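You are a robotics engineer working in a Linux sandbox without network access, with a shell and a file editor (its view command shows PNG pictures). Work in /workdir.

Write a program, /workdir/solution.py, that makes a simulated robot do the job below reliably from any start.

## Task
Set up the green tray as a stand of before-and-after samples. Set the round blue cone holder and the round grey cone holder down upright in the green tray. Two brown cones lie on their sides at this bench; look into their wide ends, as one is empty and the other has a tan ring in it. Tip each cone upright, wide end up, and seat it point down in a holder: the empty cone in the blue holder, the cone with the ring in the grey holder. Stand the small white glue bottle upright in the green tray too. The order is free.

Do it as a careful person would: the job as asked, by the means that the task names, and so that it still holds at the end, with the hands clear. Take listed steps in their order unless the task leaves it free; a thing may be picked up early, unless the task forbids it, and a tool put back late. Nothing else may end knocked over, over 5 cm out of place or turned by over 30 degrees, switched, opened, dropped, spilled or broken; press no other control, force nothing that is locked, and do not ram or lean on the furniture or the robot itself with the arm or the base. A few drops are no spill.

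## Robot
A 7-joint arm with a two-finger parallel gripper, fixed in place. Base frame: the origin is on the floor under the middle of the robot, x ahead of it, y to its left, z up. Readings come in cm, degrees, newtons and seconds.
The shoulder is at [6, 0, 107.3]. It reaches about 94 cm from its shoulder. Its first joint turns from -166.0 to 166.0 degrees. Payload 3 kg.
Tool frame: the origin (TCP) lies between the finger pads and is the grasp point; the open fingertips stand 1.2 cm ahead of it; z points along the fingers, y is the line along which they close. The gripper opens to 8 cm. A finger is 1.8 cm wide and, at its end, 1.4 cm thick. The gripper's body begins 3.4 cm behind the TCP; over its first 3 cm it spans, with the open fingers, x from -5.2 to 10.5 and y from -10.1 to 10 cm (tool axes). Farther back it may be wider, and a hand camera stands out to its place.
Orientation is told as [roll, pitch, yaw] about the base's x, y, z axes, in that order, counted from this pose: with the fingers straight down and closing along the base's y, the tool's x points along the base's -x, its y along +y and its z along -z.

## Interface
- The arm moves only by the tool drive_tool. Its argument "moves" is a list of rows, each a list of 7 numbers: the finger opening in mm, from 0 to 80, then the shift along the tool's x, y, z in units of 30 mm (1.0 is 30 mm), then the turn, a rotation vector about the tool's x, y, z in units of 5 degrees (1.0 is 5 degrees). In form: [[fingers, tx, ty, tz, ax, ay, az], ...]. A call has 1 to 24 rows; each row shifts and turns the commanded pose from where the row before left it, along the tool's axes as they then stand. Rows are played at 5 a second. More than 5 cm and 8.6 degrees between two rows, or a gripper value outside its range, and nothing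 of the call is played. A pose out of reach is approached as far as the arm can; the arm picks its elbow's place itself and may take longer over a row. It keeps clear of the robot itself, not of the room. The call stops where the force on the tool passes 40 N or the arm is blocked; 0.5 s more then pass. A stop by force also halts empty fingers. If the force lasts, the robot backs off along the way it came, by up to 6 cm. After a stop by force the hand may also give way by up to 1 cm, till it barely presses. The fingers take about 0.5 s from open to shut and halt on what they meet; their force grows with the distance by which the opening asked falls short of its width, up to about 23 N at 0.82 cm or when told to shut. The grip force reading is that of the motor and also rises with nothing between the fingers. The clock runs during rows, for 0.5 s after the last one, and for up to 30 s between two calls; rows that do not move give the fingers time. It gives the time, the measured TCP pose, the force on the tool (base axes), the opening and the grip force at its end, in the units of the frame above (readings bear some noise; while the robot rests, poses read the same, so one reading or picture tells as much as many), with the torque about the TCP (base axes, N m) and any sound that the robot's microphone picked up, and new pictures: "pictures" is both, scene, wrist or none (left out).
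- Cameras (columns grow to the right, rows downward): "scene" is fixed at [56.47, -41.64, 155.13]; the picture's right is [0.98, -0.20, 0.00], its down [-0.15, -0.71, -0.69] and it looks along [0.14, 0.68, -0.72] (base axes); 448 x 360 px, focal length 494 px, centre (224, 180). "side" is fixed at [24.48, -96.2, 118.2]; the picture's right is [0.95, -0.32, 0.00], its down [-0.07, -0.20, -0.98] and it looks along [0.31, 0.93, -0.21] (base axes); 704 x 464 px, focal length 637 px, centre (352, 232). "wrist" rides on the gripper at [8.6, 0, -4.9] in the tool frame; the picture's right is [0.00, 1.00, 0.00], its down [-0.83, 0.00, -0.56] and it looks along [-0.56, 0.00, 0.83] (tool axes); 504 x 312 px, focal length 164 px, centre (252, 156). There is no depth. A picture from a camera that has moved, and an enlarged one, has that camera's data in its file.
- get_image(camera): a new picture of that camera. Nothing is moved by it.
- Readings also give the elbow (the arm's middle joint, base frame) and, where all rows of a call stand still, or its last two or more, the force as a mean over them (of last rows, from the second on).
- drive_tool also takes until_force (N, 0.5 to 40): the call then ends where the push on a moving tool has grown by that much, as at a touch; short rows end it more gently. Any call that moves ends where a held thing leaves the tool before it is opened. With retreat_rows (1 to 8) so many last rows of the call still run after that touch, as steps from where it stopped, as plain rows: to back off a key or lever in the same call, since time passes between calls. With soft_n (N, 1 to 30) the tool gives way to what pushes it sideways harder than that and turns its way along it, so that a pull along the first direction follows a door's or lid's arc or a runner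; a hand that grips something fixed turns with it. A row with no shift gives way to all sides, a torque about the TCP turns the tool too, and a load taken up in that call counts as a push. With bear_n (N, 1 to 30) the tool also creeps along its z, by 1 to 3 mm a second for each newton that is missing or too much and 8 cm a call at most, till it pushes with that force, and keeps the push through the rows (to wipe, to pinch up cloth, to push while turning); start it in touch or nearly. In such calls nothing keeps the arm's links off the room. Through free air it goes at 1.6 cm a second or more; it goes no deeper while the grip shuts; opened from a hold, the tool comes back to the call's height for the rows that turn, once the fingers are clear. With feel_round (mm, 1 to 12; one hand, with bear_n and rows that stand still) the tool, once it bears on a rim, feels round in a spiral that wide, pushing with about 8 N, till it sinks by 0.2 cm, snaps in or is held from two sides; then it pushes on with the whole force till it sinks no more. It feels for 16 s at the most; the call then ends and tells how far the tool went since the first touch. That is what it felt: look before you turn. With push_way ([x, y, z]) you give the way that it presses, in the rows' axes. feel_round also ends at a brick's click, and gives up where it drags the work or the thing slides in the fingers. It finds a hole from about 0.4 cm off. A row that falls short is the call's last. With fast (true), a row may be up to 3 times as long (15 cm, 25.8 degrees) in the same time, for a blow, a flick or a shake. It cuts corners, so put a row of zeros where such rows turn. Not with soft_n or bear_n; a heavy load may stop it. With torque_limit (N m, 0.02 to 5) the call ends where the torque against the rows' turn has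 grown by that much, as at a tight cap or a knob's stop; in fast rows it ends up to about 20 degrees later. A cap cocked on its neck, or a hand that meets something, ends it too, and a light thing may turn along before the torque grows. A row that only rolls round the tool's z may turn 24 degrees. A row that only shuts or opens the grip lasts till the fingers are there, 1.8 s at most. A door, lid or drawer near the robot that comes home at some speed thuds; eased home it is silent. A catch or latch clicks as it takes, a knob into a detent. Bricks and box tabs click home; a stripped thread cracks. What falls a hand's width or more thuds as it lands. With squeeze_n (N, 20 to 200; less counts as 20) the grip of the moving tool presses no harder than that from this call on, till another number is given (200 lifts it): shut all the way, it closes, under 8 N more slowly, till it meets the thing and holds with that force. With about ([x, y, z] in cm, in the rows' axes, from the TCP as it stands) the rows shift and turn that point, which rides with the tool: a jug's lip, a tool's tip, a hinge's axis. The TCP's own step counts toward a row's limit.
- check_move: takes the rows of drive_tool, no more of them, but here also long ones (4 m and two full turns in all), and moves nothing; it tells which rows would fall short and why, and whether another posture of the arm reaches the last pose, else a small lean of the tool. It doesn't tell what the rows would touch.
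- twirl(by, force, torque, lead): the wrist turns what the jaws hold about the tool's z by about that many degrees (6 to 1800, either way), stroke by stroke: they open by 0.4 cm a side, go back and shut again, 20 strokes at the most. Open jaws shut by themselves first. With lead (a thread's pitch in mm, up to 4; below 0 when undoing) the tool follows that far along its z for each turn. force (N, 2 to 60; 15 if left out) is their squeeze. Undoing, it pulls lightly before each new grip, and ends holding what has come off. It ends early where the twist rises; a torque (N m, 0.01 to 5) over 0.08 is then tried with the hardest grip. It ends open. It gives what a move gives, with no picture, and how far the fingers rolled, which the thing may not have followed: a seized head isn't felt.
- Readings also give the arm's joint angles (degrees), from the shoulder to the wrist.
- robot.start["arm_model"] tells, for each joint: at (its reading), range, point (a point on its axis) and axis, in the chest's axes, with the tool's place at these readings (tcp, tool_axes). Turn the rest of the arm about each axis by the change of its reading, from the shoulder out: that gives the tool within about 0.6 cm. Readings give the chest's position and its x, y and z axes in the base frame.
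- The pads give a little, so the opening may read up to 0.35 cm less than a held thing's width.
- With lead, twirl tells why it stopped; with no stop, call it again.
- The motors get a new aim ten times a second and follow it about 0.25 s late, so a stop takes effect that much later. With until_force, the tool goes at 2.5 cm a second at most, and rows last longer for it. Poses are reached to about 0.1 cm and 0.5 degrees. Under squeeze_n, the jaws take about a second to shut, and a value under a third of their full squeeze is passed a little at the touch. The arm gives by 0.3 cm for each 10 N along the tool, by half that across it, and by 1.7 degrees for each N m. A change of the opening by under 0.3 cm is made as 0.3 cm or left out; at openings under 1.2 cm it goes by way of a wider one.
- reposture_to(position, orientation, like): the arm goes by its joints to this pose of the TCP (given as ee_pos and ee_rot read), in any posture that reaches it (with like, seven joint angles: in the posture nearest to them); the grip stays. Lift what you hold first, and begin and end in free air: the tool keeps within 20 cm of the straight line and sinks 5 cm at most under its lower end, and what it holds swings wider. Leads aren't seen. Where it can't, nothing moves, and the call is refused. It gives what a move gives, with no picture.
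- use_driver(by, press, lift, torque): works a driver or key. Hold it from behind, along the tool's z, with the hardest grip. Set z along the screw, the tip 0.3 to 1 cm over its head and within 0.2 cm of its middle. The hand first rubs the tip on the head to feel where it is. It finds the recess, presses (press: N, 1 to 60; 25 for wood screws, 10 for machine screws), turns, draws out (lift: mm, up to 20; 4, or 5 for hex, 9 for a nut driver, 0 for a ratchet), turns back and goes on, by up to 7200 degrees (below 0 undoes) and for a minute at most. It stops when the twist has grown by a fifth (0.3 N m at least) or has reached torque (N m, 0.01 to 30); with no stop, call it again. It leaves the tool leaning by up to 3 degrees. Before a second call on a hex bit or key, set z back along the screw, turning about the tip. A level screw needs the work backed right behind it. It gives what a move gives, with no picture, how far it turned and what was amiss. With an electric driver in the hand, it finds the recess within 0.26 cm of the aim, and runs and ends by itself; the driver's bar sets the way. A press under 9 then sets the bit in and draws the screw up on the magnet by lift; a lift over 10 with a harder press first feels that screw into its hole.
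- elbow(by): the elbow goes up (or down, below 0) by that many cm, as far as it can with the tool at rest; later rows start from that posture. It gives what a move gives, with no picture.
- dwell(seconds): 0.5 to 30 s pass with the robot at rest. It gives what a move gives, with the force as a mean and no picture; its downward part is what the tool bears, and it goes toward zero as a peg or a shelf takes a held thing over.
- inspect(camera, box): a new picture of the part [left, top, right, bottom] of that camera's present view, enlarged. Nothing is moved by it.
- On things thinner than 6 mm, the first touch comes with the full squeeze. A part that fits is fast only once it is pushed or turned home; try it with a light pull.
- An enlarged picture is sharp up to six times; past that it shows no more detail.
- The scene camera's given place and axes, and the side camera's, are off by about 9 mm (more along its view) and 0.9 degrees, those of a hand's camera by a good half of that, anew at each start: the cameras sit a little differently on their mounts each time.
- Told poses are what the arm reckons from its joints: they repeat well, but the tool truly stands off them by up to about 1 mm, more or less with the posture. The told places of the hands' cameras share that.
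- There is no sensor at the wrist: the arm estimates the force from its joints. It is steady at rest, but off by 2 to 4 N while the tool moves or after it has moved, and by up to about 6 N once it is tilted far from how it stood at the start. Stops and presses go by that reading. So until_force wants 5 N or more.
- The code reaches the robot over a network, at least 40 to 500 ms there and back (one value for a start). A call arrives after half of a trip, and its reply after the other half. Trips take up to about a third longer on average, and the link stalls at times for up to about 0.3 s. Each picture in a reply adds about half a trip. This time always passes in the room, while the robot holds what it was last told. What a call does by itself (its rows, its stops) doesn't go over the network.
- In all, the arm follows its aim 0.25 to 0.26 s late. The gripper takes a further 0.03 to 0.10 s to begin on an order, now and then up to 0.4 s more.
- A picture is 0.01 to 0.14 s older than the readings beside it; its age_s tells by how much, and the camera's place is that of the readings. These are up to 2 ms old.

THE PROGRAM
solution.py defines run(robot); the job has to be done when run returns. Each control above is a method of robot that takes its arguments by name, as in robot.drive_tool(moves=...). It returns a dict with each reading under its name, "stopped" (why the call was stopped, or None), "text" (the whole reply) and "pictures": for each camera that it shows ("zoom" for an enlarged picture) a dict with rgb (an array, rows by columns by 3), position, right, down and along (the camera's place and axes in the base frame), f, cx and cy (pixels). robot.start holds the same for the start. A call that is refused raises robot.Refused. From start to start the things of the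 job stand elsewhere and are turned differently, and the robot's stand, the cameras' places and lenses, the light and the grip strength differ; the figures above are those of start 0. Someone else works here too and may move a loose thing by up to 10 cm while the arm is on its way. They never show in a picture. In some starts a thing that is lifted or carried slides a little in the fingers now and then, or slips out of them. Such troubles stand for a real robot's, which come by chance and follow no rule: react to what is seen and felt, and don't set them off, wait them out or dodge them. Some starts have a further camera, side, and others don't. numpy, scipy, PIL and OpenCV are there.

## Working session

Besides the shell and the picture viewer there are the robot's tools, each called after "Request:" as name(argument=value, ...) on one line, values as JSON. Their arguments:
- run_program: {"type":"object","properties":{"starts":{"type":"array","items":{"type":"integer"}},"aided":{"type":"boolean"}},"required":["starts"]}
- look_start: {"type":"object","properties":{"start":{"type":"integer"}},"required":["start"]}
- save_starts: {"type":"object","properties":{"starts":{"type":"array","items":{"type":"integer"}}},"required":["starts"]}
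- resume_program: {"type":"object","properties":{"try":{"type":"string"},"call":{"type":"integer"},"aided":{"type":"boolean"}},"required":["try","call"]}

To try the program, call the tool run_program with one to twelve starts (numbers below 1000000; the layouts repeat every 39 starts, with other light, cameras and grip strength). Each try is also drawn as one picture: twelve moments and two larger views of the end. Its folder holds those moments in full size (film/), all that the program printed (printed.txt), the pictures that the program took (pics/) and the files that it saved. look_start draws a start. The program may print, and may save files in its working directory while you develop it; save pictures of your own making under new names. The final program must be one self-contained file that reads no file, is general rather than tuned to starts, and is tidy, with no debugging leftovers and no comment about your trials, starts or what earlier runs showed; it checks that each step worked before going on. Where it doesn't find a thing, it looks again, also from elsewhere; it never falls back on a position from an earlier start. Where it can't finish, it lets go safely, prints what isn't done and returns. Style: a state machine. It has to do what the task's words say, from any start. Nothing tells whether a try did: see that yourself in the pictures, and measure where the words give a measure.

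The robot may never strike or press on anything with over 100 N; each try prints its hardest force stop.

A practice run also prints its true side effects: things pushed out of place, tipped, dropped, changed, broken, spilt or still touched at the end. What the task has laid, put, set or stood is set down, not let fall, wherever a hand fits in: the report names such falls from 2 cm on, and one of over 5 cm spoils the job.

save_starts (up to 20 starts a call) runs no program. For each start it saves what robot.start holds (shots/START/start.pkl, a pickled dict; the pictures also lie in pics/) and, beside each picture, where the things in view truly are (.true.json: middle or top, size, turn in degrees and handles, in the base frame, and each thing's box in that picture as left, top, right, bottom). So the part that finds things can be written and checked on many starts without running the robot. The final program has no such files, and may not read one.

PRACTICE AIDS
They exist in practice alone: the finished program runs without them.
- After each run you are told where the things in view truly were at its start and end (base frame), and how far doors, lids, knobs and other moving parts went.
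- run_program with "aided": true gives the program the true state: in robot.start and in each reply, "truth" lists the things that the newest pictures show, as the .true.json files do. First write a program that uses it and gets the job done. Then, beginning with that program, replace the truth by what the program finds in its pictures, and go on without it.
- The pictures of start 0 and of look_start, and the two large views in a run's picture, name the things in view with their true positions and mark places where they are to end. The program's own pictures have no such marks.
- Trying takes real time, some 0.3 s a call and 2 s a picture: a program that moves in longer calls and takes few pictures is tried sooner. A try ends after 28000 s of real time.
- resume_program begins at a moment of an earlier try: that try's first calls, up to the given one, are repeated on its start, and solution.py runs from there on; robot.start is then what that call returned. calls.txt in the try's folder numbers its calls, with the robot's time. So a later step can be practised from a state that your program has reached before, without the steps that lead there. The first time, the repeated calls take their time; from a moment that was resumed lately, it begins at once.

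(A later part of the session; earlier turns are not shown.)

Request:
run_program(starts=[432,433,434,435,436,437,438,439,440,441,442,443])

```text
start 432: the program ran to its end; ended at 225 s after 123 calls; force stops 0; side effects: none; picture: runs/072_start432/film.png
truly, at the start (base frame, cm): cone holder middle [83.9, 21.8, 77.6], turned -107.0 degrees; green packing tray top [55.9, 37.5, 75.4], turned -45.0 degrees; cone holder middle [61.4, 16.5, 77.6], turned -32.0 degrees; brown cone middle [70.6, 6.6, 76.8], turned 30.0 degrees; blue cone holder top [83.9, 21.8, 75.5], turned -107.0 degrees; finished cone middle [46.9, 36.1, 77.2], turned 130.0 degrees; grey cone holder top [61.4, 16.5, 75.5], turned -32.0 degrees; glue bottle middle [93.5, 11.5, 80.4], turned 81.0 degrees
truly, at the end (base frame, cm): cone holder middle [61.5, 43.4, 78.0], turned -82.0 degrees; green packing tray top [55.9, 37.5, 75.4], turned -45.0 degrees; cone holder middle [54.1, 27.9, 78.0], turned -91.0 degrees; brown cone middle [61.5, 43.4, 80.8], turned 98.0 degrees; blue cone holder top [61.5, 43.4, 75.9], turned -82.0 degrees; finished cone middle [54.1, 27.9, 80.8], turned -151.0 degrees; grey cone holder top [54.1, 27.9, 75.9], turned -91.0 degrees; glue bottle middle [59.8, 33.6, 80.8], turned 0.0 degrees; green packing tray middle [55.9, 37.5, 77.5], turned -45.0 degrees; black backpack middle [42.7, 62.8, 82.5], turned -45.0 degrees; tied cable coil middle [67.5, 61.9, 75.8], turned -105.0 degrees; marker pen middle [71.9, 75.4, 115.4], turned -49.0 degrees; marker pen middle [96.4, 50.4, 115.4], turned -42.0 degrees
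truly, parts that move: drill feed lever turns from 0 (shut) to 75 (open) degrees: -0 at the start, -0 to -0 on the way, -0 at the end
The stand of samples is set up.

start 433: the program ran to its end; ended at 324 s after 152 calls; force stops 0; side effects: none; picture: runs/072_start433/film.png
truly, at the start (base frame, cm): cone holder middle [83.9, 33.6, 77.6], turned 0.0 degrees; green packing tray top [55.9, 37.5, 75.4], turned -45.0 degrees; cone holder middle [74.0, 23.8, 77.6], turned 149.0 degrees; brown cone middle [70.6, 6.6, 76.8], turned 30.0 degrees; blue cone holder top [83.9, 33.6, 75.5], turned 0.0 degrees; finished cone middle [46.9, 36.1, 77.2], turned 130.0 degrees; grey cone holder top [74.0, 23.8, 75.5], turned 149.0 degrees; glue bottle middle [95.9, 7.1, 80.4], turned 28.0 degrees; green packing tray middle [55.9, 37.5, 77.5], turned -45.0 degrees; black backpack middle [42.7, 62.8, 82.5], turned -45.0 degrees; backpack strap middle [26.4, 42.3, 67.6]
truly, at the end (base frame, cm): cone holder middle [46.1, 35.6, 78.0], turned 34.0 degrees; green packing tray top [55.9, 37.5, 75.4], turned -45.0 degrees; cone holder middle [58.0, 47.7, 78.0], turned 150.0 degrees; brown cone middle [46.1, 35.6, 80.8], turned 94.0 degrees; blue cone holder top [46.1, 35.6, 75.9], turned 34.0 degrees; finished cone middle [58.0, 47.7, 80.8], turned 150.0 degrees; grey cone holder top [58.0, 47.7, 75.9], turned 150.0 degrees; glue bottle middle [55.8, 37.5, 80.8], turned 37.0 degrees; green packing tray middle [55.9, 37.5, 77.5], turned -45.0 degrees; black backpack middle [42.7, 62.8, 82.5], turned -45.0 degrees; tied cable coil middle [67.5, 61.9, 75.8], turned -105.0 degrees; orange box middle [81.8, 67.7, 117.0], turned -39.0 degrees; marker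 pen middle [71.9, 75.4, 115.4], turned -49.0 degrees; blue label box middle [89.1, 61.5, 115.9], turned -39.0 degrees; marker pen middle [96.4, 50.4, 115.4], turned -42.0 degrees
truly, parts that move: drill feed lever turns from 0 (shut) to 75 (open) degrees: -0 at the start, -0 to -0 on the way, -0 at the end
The stand of samples is set up.

start 434: the program ran to its end; ended at 244 s after 145 calls; force stops 0; side effects: none; picture: runs/072_start434/film.png
truly, at the start (base frame, cm): cone holder middle [92.8, 22.0, 77.6], turned 95.0 degrees; green packing tray top [59.3, 41.6, 75.4], turned -46.0 degrees; cone holder middle [67.2, 23.1, 77.6], turned -46.0 degrees; brown cone middle [77.7, 13.7, 76.8], turned 30.0 degrees; blue cone holder top [92.8, 22.0, 75.5], turned 95.0 degrees; finished cone middle [50.2, 40.4, 77.2], turned 129.0 degrees; grey cone holder top [67.2, 23.1, 75.5], turned -46.0 degrees; glue bottle middle [90.2, 4.5, 80.4], turned 27.0 degrees
truly, at the end (base frame, cm): cone holder middle [53.3, 35.9, 78.0], turned 37.0 degrees; green packing tray top [59.3, 41.6, 75.4], turned -46.0 degrees; cone holder middle [65.0, 47.2, 78.0], turned 38.0 degrees; brown cone middle [53.3, 35.9, 80.8], turned 97.0 degrees; finished cone middle [65.0, 47.2, 80.8], turned 98.0 degrees; grey cone holder top [65.0, 47.2, 75.9], turned 38.0 degrees; glue bottle middle [59.1, 41.7, 80.8], turned 52.0 degrees; green packing tray middle [59.3, 41.6, 77.5], turned -46.0 degrees; black backpack middle [49.8, 69.9, 82.5], turned -45.0 degrees; tied cable coil middle [74.6, 68.9, 75.8], turned -105.0 degrees; marker pen middle [79.0, 82.5, 115.4], turned -49.0 degrees
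truly, parts that move: drill feed lever turns from 0 (shut) to 75 (open) degrees: -0 at the start, -0 to -0 on the way, -0 at the end
The stand of samples is set up.

start 435: the program ran to its end; ended at 277 s after 154 calls; force stops 0; side effects: none; picture: runs/072_start435/film.png
truly, at the start (base frame, cm): cone holder middle [55.6, 71.5, 77.6], turned 10.0 degrees; green packing tray top [17.9, 69.0, 75.4], turned 84.0 degrees; cone holder middle [43.3, 69.0, 77.6], turned 160.0 degrees; brown cone middle [45.2, 54.6, 76.8], turned 75.0 degrees; blue cone holder top [55.6, 71.5, 75.5], turned 10.0 degrees; finished cone middle [24.6, 62.9, 77.2], turned -101.0 degrees; grey cone holder top [43.3, 69.0, 75.5], turned 160.0 degrees; glue bottle middle [63.8, 51.1, 80.4], turned 0.0 degrees
truly, at the end (base frame, cm): cone holder middle [26.1, 68.1, 78.0], turned 80.0 degrees; green packing tray top [17.9, 69.0, 75.4], turned 84.0 degrees; cone holder middle [10.3, 69.9, 78.0], turned -169.0 degrees; brown cone middle [26.1, 68.1, 80.8], turned 141.0 degrees; finished cone middle [10.3, 69.9, 80.8], turned -169.0 degrees; glue bottle middle [18.2, 68.9, 80.8], turned -177.0 degrees; green packing tray middle [17.9, 69.0, 77.5], turned 84.0 degrees; orange box middle [10.0, 105.7, 117.0], turned 6.0 degrees; blue label box middle [19.5, 106.5, 115.9], turned 6.0 degrees; black backpack middle [-14.2, 74.6, 82.5], turned 0.0 degrees; tied cable coil middle [4.0, 91.5, 75.8], turned -60.0 degrees; marker pen middle [-2.5, 104.2, 115.4], turned -4.0 degrees; marker pen middle [32.5, 103.8, 115.4], turned 3.0 degrees; marker pen middle [32.8, 106.8, 115.4], turned 6.0 degrees
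The blue holder slipped out of the fingers.
The stand of samples is set up.

start 436: the program ran to its end; ended at 305 s after 153 calls; force stops 0; side effects: none; picture: runs/072_start436/film.png
truly, at the start (base frame, cm): cone holder middle [36.7, 79.4, 77.6], turned -148.0 degrees; green packing tray top [13.0, 66.0, 75.4], turned 0.0 degrees; cone holder middle [33.0, 56.0, 77.6], turned 0.0 degrees; brown cone middle [45.2, 54.6, 76.8], turned 75.0 degrees; blue cone holder top [36.7, 79.4, 75.5], turned -148.0 degrees; finished cone middle [7.6, 58.7, 77.2], turned 175.0 degrees; grey cone holder top [33.0, 56.0, 75.5], turned 0.0 degrees; glue bottle middle [65.3, 65.3, 80.4], turned 57.0 degrees; green packing tray middle [13.0, 66.0, 77.5], turned 0.0 degrees; backpack strap middle [-11.2, 48.6, 67.6]; black backpack middle [-14.2, 74.6, 82.5], turned 0.0 degrees
truly, at the end (base frame, cm): cone holder middle [12.9, 57.8, 78.0], turned -158.0 degrees; green packing tray top [13.0, 66.0, 75.4], turned 0.0 degrees; cone holder middle [12.9, 74.0, 78.0], turned 85.0 degrees; brown cone middle [12.9, 57.8, 80.8], turned 142.0 degrees; blue cone holder top [12.9, 57.8, 75.9], turned -158.0 degrees; finished cone middle [12.9, 74.0, 80.8], turned 145.0 degrees; grey cone holder top [12.9, 74.0, 75.9], turned 85.0 degrees; glue bottle middle [12.9, 66.2, 80.8], turned 119.0 degrees; green packing tray middle [13.0, 66.0, 77.5], turned 0.0 degrees; black backpack middle [-14.2, 74.6, 82.5], turned 0.0 degrees; tied cable coil middle [4.0, 91.5, 75.8], turned -60.0 degrees; marker pen middle [-2.5, 104.2, 115.4], turned -4.0 degrees; orange box middle [10.0, 105.7, 117.0], turned 6.0 degrees; blue label box middle [19.5, 106.5, 115.9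], turned 6.0 degrees; marker pen middle [32.5, 103.8, 115.4], turned 3.0 degrees; drill feed lever middle [-35.3, 68.7, 111.5], turned to -0.0 degrees (shut 0.0, open 75.0)
truly, parts that move: drill feed lever turns from 0 (shut) to 75 (open) degrees: -0 at the start, -0 to -0 on the way, -0 at the end
The stand of samples is set up.

start 437: the program ran to its end; ended at 242 s after 145 calls; force stops 0; side effects: none; picture: runs/072_start437/film.png
truly, at the start (base frame, cm): cone holder middle [96.2, 13.6, 77.6], turned -27.0 degrees; green packing tray top [55.8, 37.5, 75.4], turned -45.0 degrees; cone holder middle [62.9, 16.3, 77.6], turned -45.0 degrees; brown cone middle [70.6, 6.7, 76.8], turned 30.0 degrees; blue cone holder top [96.2, 13.6, 75.5], turned -27.0 degrees; finished cone middle [46.9, 36.2, 77.2], turned 130.0 degrees; grey cone holder top [62.9, 16.3, 75.5], turned -45.0 degrees; glue bottle middle [87.0, -0.8, 80.4], turned 148.0 degrees; black backpack middle [42.7, 62.8, 82.5], turned -45.0 degrees; drill feed lever middle [23.6, 73.5, 111.5], turned to -0.0 degrees (shut 0.0, open 75.0); drill switch middle [11.1, 70.5, 106.4], turned to -12.0 degrees (shut -12.0, open 12.0); green packing tray middle [55.8, 37.5, 77.5], turned -45.0 degrees; drill quill middle [14.8, 74.3, 102.0], slid to -0.0 (shut 0.0, open 4.6); backpack strap middle [26.4, 42.3, 67.6]; drill chuck middle [14.8, 74.3, 95.0], turned to 0.0 degrees (shut 0.0, open 360.0)
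truly, at the end (base frame, cm): cone holder middle [61.5, 43.4, 78.0], turned -21.0 degrees; green packing tray top [55.9, 37.5, 75.4], turned -45.0 degrees; cone holder middle [54.0, 27.7, 78.0], turned -90.0 degrees; brown cone middle [61.5, 43.4, 80.8], turned 99.0 degrees; blue cone holder top [61.5, 43.4, 75.9], turned -21.0 degrees; finished cone middle [54.0, 27.7, 80.8], turned -150.0 degrees; grey cone holder top [54.0, 27.7, 75.9], turned -90.0 degrees; glue bottle middle [59.7, 33.4, 80.8], turned 97.0 degrees; green packing tray middle [55.9, 37.5, 77.5], turned -45.0 degrees; black backpack middle [42.7, 62.8, 82.5], turned -45.0 degrees; tied cable coil middle [67.5, 61.9, 75.8], turned -105.0 degrees; marker pen middle [71.9, 75.5, 115.4], turned -49.0 degrees; orange box middle [81.8, 67.7, 117.0], turned -39.0 degrees; blue label box middle [89.1, 61.6, 115.9], turned -39.0 degrees; drill feed lever middle [23.6, 73.5, 111.5], turned to -0.0 degrees (shut 0.0, open 75.0); marker pen middle [96.4, 50.5, 115.4], turned -42.0 degrees
truly, parts that move: drill feed lever turns from 0 (shut) to 75 (open) degrees: -0 at the start, -0 to -0 on the way, -0 at the end; drill switch turns from -12 (shut) to 12 (open) degrees: -12 at the start, -12 to -12 on the way, -12 at the end; drill quill slides from 0 (shut) to 46 (open) mm: -0 at the start, -0 to -0 on the way, -0 at the end; drill chuck turns from 0 (shut) to 360 (open) degrees: 0 at the start, 0 to 0 on the way, 0 at the end
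The stand of samples is set up.

start 438: the program ran to its end; ended at 324 s after 169 calls; force stops 0; side effects: none; picture: runs/072_start438/film.png
truly, at the start (base frame, cm): cone holder middle [95.3, 12.8, 77.6], turned 19.0 degrees; green packing tray top [54.1, 32.8, 75.4], turned -129.0 degrees; cone holder middle [75.2, 20.0, 77.6], turned 151.0 degrees; brown cone middle [70.6, 6.7, 76.8], turned 30.0 degrees; blue cone holder top [95.3, 12.8, 75.5], turned 19.0 degrees; finished cone middle [51.8, 41.6, 77.2], turned 46.0 degrees; grey cone holder top [75.2, 20.0, 75.5], turned 151.0 degrees; glue bottle middle [77.1, -0.9, 80.4], turned -59.0 degrees; green packing tray middle [54.1, 32.8, 77.5], turned -129.0 degrees; black backpack middle [42.7, 62.8, 82.5], turned -45.0 degrees; backpack strap middle [26.4, 42.3, 67.6]
truly, at the end (base frame, cm): cone holder middle [60.2, 27.8, 78.0], turned 147.0 degrees; green packing tray top [54.1, 32.8, 75.4], turned -129.0 degrees; cone holder middle [44.5, 34.0, 78.0], turned 163.0 degrees; brown cone middle [60.2, 27.8, 80.8], turned 146.0 degrees; blue cone holder top [60.2, 27.8, 75.9], turned 147.0 degrees; finished cone middle [44.5, 34.0, 80.8], turned 103.0 degrees; grey cone holder top [44.5, 34.0, 75.9], turned 163.0 degrees; glue bottle middle [53.9, 32.7, 80.8], turned 54.0 degrees; green packing tray middle [54.1, 32.8, 77.5], turned -129.0 degrees; black backpack middle [42.7, 62.8, 82.5], turned -45.0 degrees; tied cable coil middle [67.5, 61.9, 75.8], turned -105.0 degrees; orange box middle [81.8, 67.7, 117.0], turned -39.0 degrees
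The stand of samples is set up.

start 439: the program ran to its end; ended at 250 s after 130 calls; force stops 0; side effects: none; picture: runs/072_start439/film.png
truly, at the start (base frame, cm): cone holder middle [42.8, 72.2, 77.6], turned 80.0 degrees; green packing tray top [11.9, 72.4, 75.4], turned 180.0 degrees; cone holder middle [33.0, 61.0, 77.6], turned 0.0 degrees; brown cone middle [45.2, 59.6, 76.8], turned 75.0 degrees; blue cone holder top [42.8, 72.2, 75.5], turned 80.0 degrees; finished cone middle [17.4, 79.7, 77.2], turned -5.0 degrees; grey cone holder top [33.0, 61.0, 75.5], turned 0.0 degrees; glue bottle middle [56.0, 72.5, 80.4], turned -173.0 degrees
truly, at the end (base frame, cm): cone holder middle [11.7, 64.4, 78.0], turned 85.0 degrees; green packing tray top [11.9, 72.4, 75.4], turned 180.0 degrees; cone holder middle [6.3, 80.6, 78.0], turned 28.0 degrees; brown cone middle [11.7, 64.4, 80.8], turned 145.0 degrees; blue cone holder top [11.7, 64.4, 75.9], turned 85.0 degrees; finished cone middle [6.3, 80.6, 80.8], turned -152.0 degrees; grey cone holder top [6.3, 80.6, 75.9], turned 28.0 degrees; glue bottle middle [11.8, 72.4, 80.8], turned -122.0 degrees; green packing tray middle [11.9, 72.4, 77.5], turned 180.0 degrees; black backpack middle [-14.2, 79.6, 82.5], turned 0.0 degrees; marker pen middle [-2.5, 109.2, 115.4], turned -4.0 degrees; tied cable coil middle [4.0, 96.5, 75.8], turned -60.0 degrees; orange box middle [10.0, 110.7, 117.0], turned 6.0 degrees; blue label box middle [19.5, 111.5, 115.9], turned 6.0 degrees; marker pen middle [32.5, 108.8, 115.4], turned 3.0 degrees
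The stand of samples is set up.

start 440: the program ran to its end; ended at 257 s after 136 calls; force stops 0; side effects: none; picture: runs/072_start440/film.png
truly, at the start (base frame, cm): cone holder middle [33.1, 72.8, 77.6], turned 132.0 degrees; green packing tray top [13.0, 66.0, 75.4], turned 0.0 degrees; cone holder middle [32.1, 59.8, 77.6], turned -1.0 degrees; brown cone middle [45.2, 54.6, 76.8], turned 75.0 degrees; blue cone holder top [33.1, 72.8, 75.5], turned 132.0 degrees; finished cone middle [7.6, 58.7, 77.2], turned 175.0 degrees; grey cone holder top [32.1, 59.8, 75.5], turned -1.0 degrees; glue bottle middle [56.3, 74.7, 80.4], turned -147.0 degrees
truly, at the end (base frame, cm): cone holder middle [13.3, 57.6, 78.0], turned -158.0 degrees; green packing tray top [13.0, 66.0, 75.4], turned 0.0 degrees; cone holder middle [7.7, 74.1, 78.0], turned 29.0 degrees; brown cone middle [13.3, 57.6, 80.8], turned 142.0 degrees; blue cone holder top [13.3, 57.6, 75.9], turned -158.0 degrees; finished cone middle [7.7, 74.1, 80.8], turned -151.0 degrees; grey cone holder top [7.7, 74.1, 75.9], turned 29.0 degrees; glue bottle middle [13.1, 65.8, 80.8], turned -114.0 degrees; green packing tray middle [13.0, 66.0, 77.5], turned 0.0 degrees; black backpack middle [-14.2, 74.6, 82.5], turned 0.0 degrees; tied cable coil middle [4.0, 91.5, 75.8], turned -60.0 degrees; orange box middle [10.0, 105.7, 117.0], turned 6.0 degrees; blue label box middle [19.5, 106.5, 115.9], turned 6.0 degrees
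The stand of samples is set up.

start 441: the program ran to its end; ended at 259 s after 130 calls; force stops 0; side effects: none; picture: runs/072_start441/film.png
truly, at the start (base frame, cm): cone holder middle [53.6, 69.7, 77.6], turned -74.0 degrees; green packing tray top [13.0, 66.0, 75.4], turned 0.0 degrees; cone holder middle [33.0, 56.0, 77.6], turned 0.0 degrees; brown cone middle [45.2, 54.6, 76.8], turned 75.0 degrees; blue cone holder top [53.6, 69.7, 75.5], turned -74.0 degrees; finished cone middle [7.6, 58.7, 77.2], turned 175.0 degrees; grey cone holder top [33.0, 56.0, 75.5], turned 0.0 degrees; glue bottle middle [58.2, 52.8, 80.4], turned 15.0 degrees; green packing tray middle [13.0, 66.0, 77.5], turned 0.0 degrees; black backpack middle [-14.2, 74.6, 82.5], turned 0.0 degrees
truly, at the end (base frame, cm): cone holder middle [18.6, 57.8, 78.0], turned -164.0 degrees; green packing tray top [13.0, 66.0, 75.4], turned 0.0 degrees; cone holder middle [13.0, 74.1, 78.0], turned 83.0 degrees; brown cone middle [18.6, 57.8, 80.8], turned 136.0 degrees; blue cone holder top [18.6, 57.8, 75.9], turned -164.0 degrees; finished cone middle [13.0, 74.1, 80.8], turned 143.0 degrees; grey cone holder top [13.0, 74.1, 75.9], turned 83.0 degrees; glue bottle middle [7.4, 57.9, 80.8], turned -104.0 degrees; green packing tray middle [13.0, 66.0, 77.5], turned 0.0 degrees; black backpack middle [-14.2, 74.6, 82.5], turned 0.0 degrees; tied cable coil middle [4.0, 91.5, 75.8], turned -60.0 degrees; orange box middle [10.0, 105.7, 117.0], turned 6.0 degrees; marker pen middle [-2.5, 104.2, 115.4], turned -4.0 degrees; blue label box middle [19.5, 106.5, 115.9], turned 6.0 degrees; marker pen middle [32.5, 103.8, 115.4], turned 3.0 degrees
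truly, parts that move: drill feed lever turns from 0 (shut) to 75 (open) degrees: -0 at the start, -0 to -0 on the way, -0 at the end
The stand of samples is set up.

start 442: the program ran to its end; ended at 223 s after 128 calls; force stops 0; side effects: none; picture: runs/072_start442/film.png
truly, at the start (base frame, cm): cone holder middle [49.7, 76.0, 77.6], turned 81.0 degrees; green packing tray top [13.0, 66.0, 75.4], turned 0.0 degrees; cone holder middle [35.9, 71.1, 77.6], turned 86.0 degrees; brown cone middle [45.2, 54.6, 76.8], turned 75.0 degrees; blue cone holder top [49.7, 76.0, 75.5], turned 81.0 degrees; finished cone middle [7.6, 58.7, 77.2], turned 175.0 degrees; grey cone holder top [35.9, 71.1, 75.5], turned 86.0 degrees; glue bottle middle [57.3, 61.1, 80.4], turned 120.0 degrees; green packing tray middle [13.0, 66.0, 77.5], turned 0.0 degrees
truly, at the end (base frame, cm): cone holder middle [13.1, 58.3, 78.0], turned 83.0 degrees; green packing tray top [13.0, 66.0, 75.4], turned 0.0 degrees; cone holder middle [18.3, 74.1, 78.0], turned 83.0 degrees; brown cone middle [13.1, 58.3, 80.8], turned 143.0 degrees; blue cone holder top [13.1, 58.3, 75.9], turned 83.0 degrees; finished cone middle [18.3, 74.1, 80.8], turned 143.0 degrees; grey cone holder top [18.3, 74.1, 75.9], turned 83.0 degrees; glue bottle middle [12.8, 66.0, 80.8], turned -143.0 degrees; green packing tray middle [13.0, 66.0, 77.5], turned 0.0 degrees; black backpack middle [-14.2, 74.6, 82.5], turned 0.0 degrees; tied cable coil middle [4.0, 91.5, 75.8], turned -60.0 degrees; marker pen middle [-2.5, 104.2, 115.4], turned -4.0 degrees; orange box middle [10.0, 105.7, 117.0], turned 6.0 degrees; blue label box middle [19.5, 106.5, 115.9], turned 6.0 degrees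; drill feed lever middle [-35.3, 68.7, 111.5], turned to -0.0 degrees (shut 0.0, open 75.0)
truly, parts that move: drill feed lever turns from 0 (shut) to 75 (open) degrees: -0 at the start, -0 to -0 on the way, -0 at the end
The stand of samples is set up.

start 443: the program ran to its end; ended at 243 s after 147 calls; force stops 0; side effects: none; picture: runs/072_start443/film.png
truly, at the start (base frame, cm): cone holder middle [34.2, 85.3, 77.6], turned 76.0 degrees; green packing tray top [13.8, 62.8, 75.4], turned 0.0 degrees; cone holder middle [47.1, 75.1, 77.6], turned 123.0 degrees; brown cone middle [45.2, 54.6, 76.8], turned 75.0 degrees; blue cone holder top [34.2, 85.3, 75.5], turned 76.0 degrees; finished cone middle [8.4, 55.5, 77.2], turned 175.0 degrees; grey cone holder top [47.1, 75.1, 75.5], turned 123.0 degrees; glue bottle middle [57.2, 52.2, 80.4], turned 48.0 degrees
truly, at the end (base frame, cm): cone holder middle [19.5, 62.8, 78.0], turned 78.0 degrees; green packing tray top [13.8, 62.8, 75.4], turned 0.0 degrees; cone holder middle [8.4, 71.0, 78.0], turned -153.0 degrees; brown cone middle [19.5, 62.8, 80.8], turned 138.0 degrees; blue cone holder top [19.5, 62.8, 75.9], turned 78.0 degrees; finished cone middle [8.4, 71.0, 80.8], turned -153.0 degrees; grey cone holder top [8.4, 71.0, 75.9], turned -153.0 degrees; glue bottle middle [13.9, 54.7, 80.8], turned 12.0 degrees; green packing tray middle [13.8, 62.8, 77.5], turned 0.0 degrees; black backpack middle [-14.2, 74.6, 82.5], turned 0.0 degrees; tied cable coil middle [4.0, 91.5, 75.8], turned -60.0 degrees; orange box middle [10.0, 105.7, 117.0], turned 6.0 degrees; marker pen middle [-2.5, 104.2, 115.4], turned -4.0 degrees
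The stand of samples is set up.
```

View /workdir/runs/072_start435/film.png

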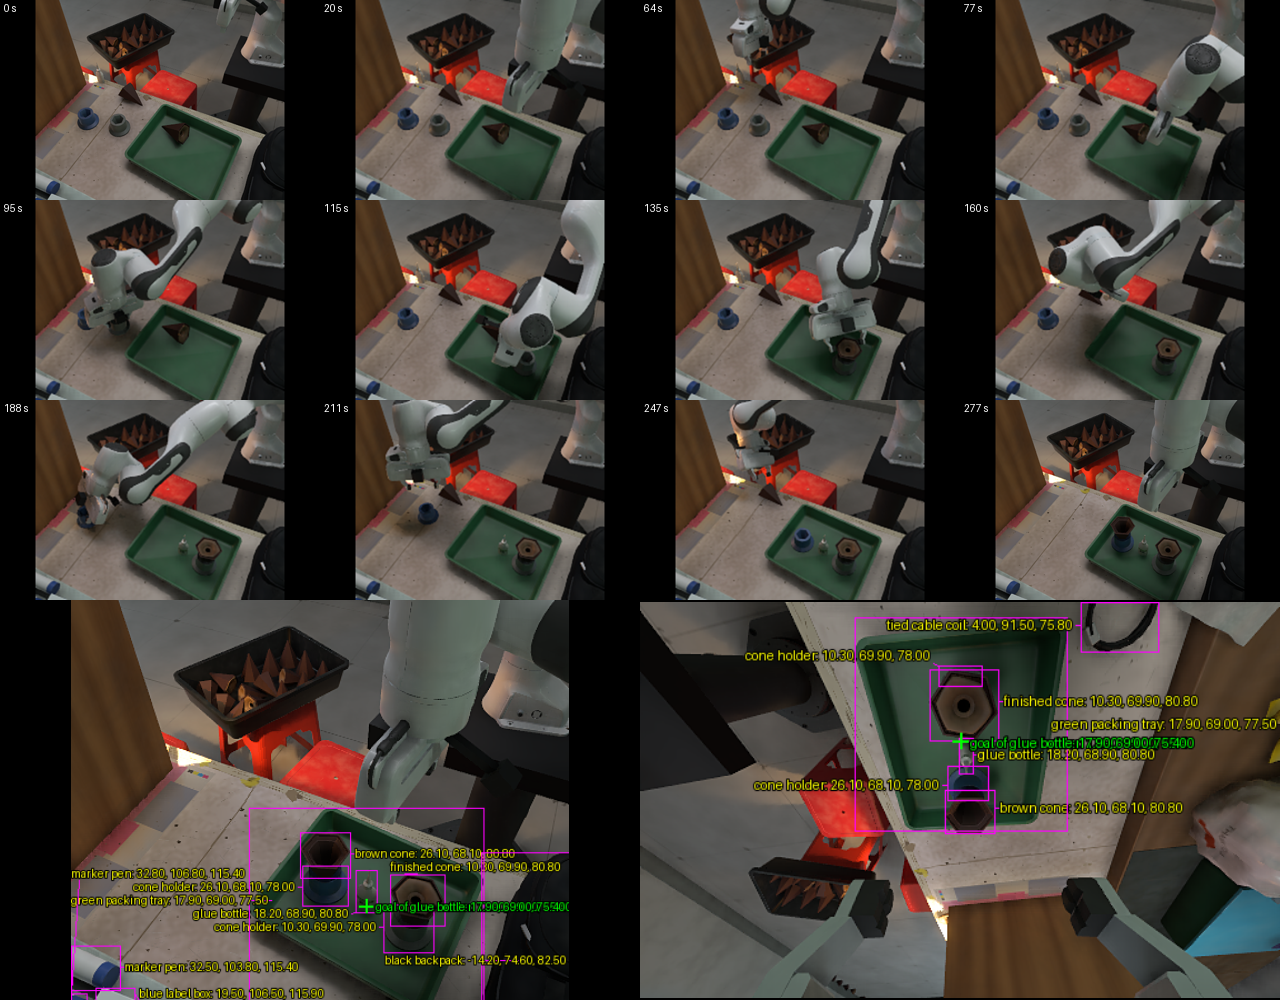

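```bash
cd /workdir && cmp solution.py runs/072_start435/solution.py && cmp solution.py runs/071_start420/solution.py && echo "same program"; for d in runs/071_* runs/072_*; do echo "$d: $(tr '\n' '|' < $d/printed.txt)"; done
```

```text
same program
runs/071_start420: The stand of samples is set up.|
runs/071_start421: The stand of samples is set up.|
runs/071_start422: The stand of samples is set up.|
runs/071_start423: The blue holder slipped out of the fingers.|The stand of samples is set up.|
runs/071_start424: The stand of samples is set up.|
runs/071_start425: The stand of samples is set up.|
runs/071_start426: The stand of samples is set up.|
runs/071_start427: The stand of samples is set up.|
runs/071_start428: The stand of samples is set up.|
runs/071_start429: The stand of samples is set up.|
runs/071_start430: The grey holder slipped out of the fingers.|The stand of samples is set up.|
runs/071_start431: The stand of samples is set up.|
runs/072_start432: The stand of samples is set up.|
runs/072_start433: The stand of samples is set up.|
runs/072_start434: The stand of samples is set up.|
runs/072_start435: The blue holder slipped out of the fingers.|The stand of samples is set up.|
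runs/072_start436: The stand of samples is set up.|
runs/072_start437: The stand of samples is set up.|
runs/072_start438: The stand of samples is set up.|
runs/072_start439: The stand of samples is set up.|
runs/072_start440: The stand of samples is set up.|
runs/072_start441: The stand of samples is set up.|
runs/072_start442: The stand of samples is set up.|
runs/072_start443: The stand of samples is set up.|
```

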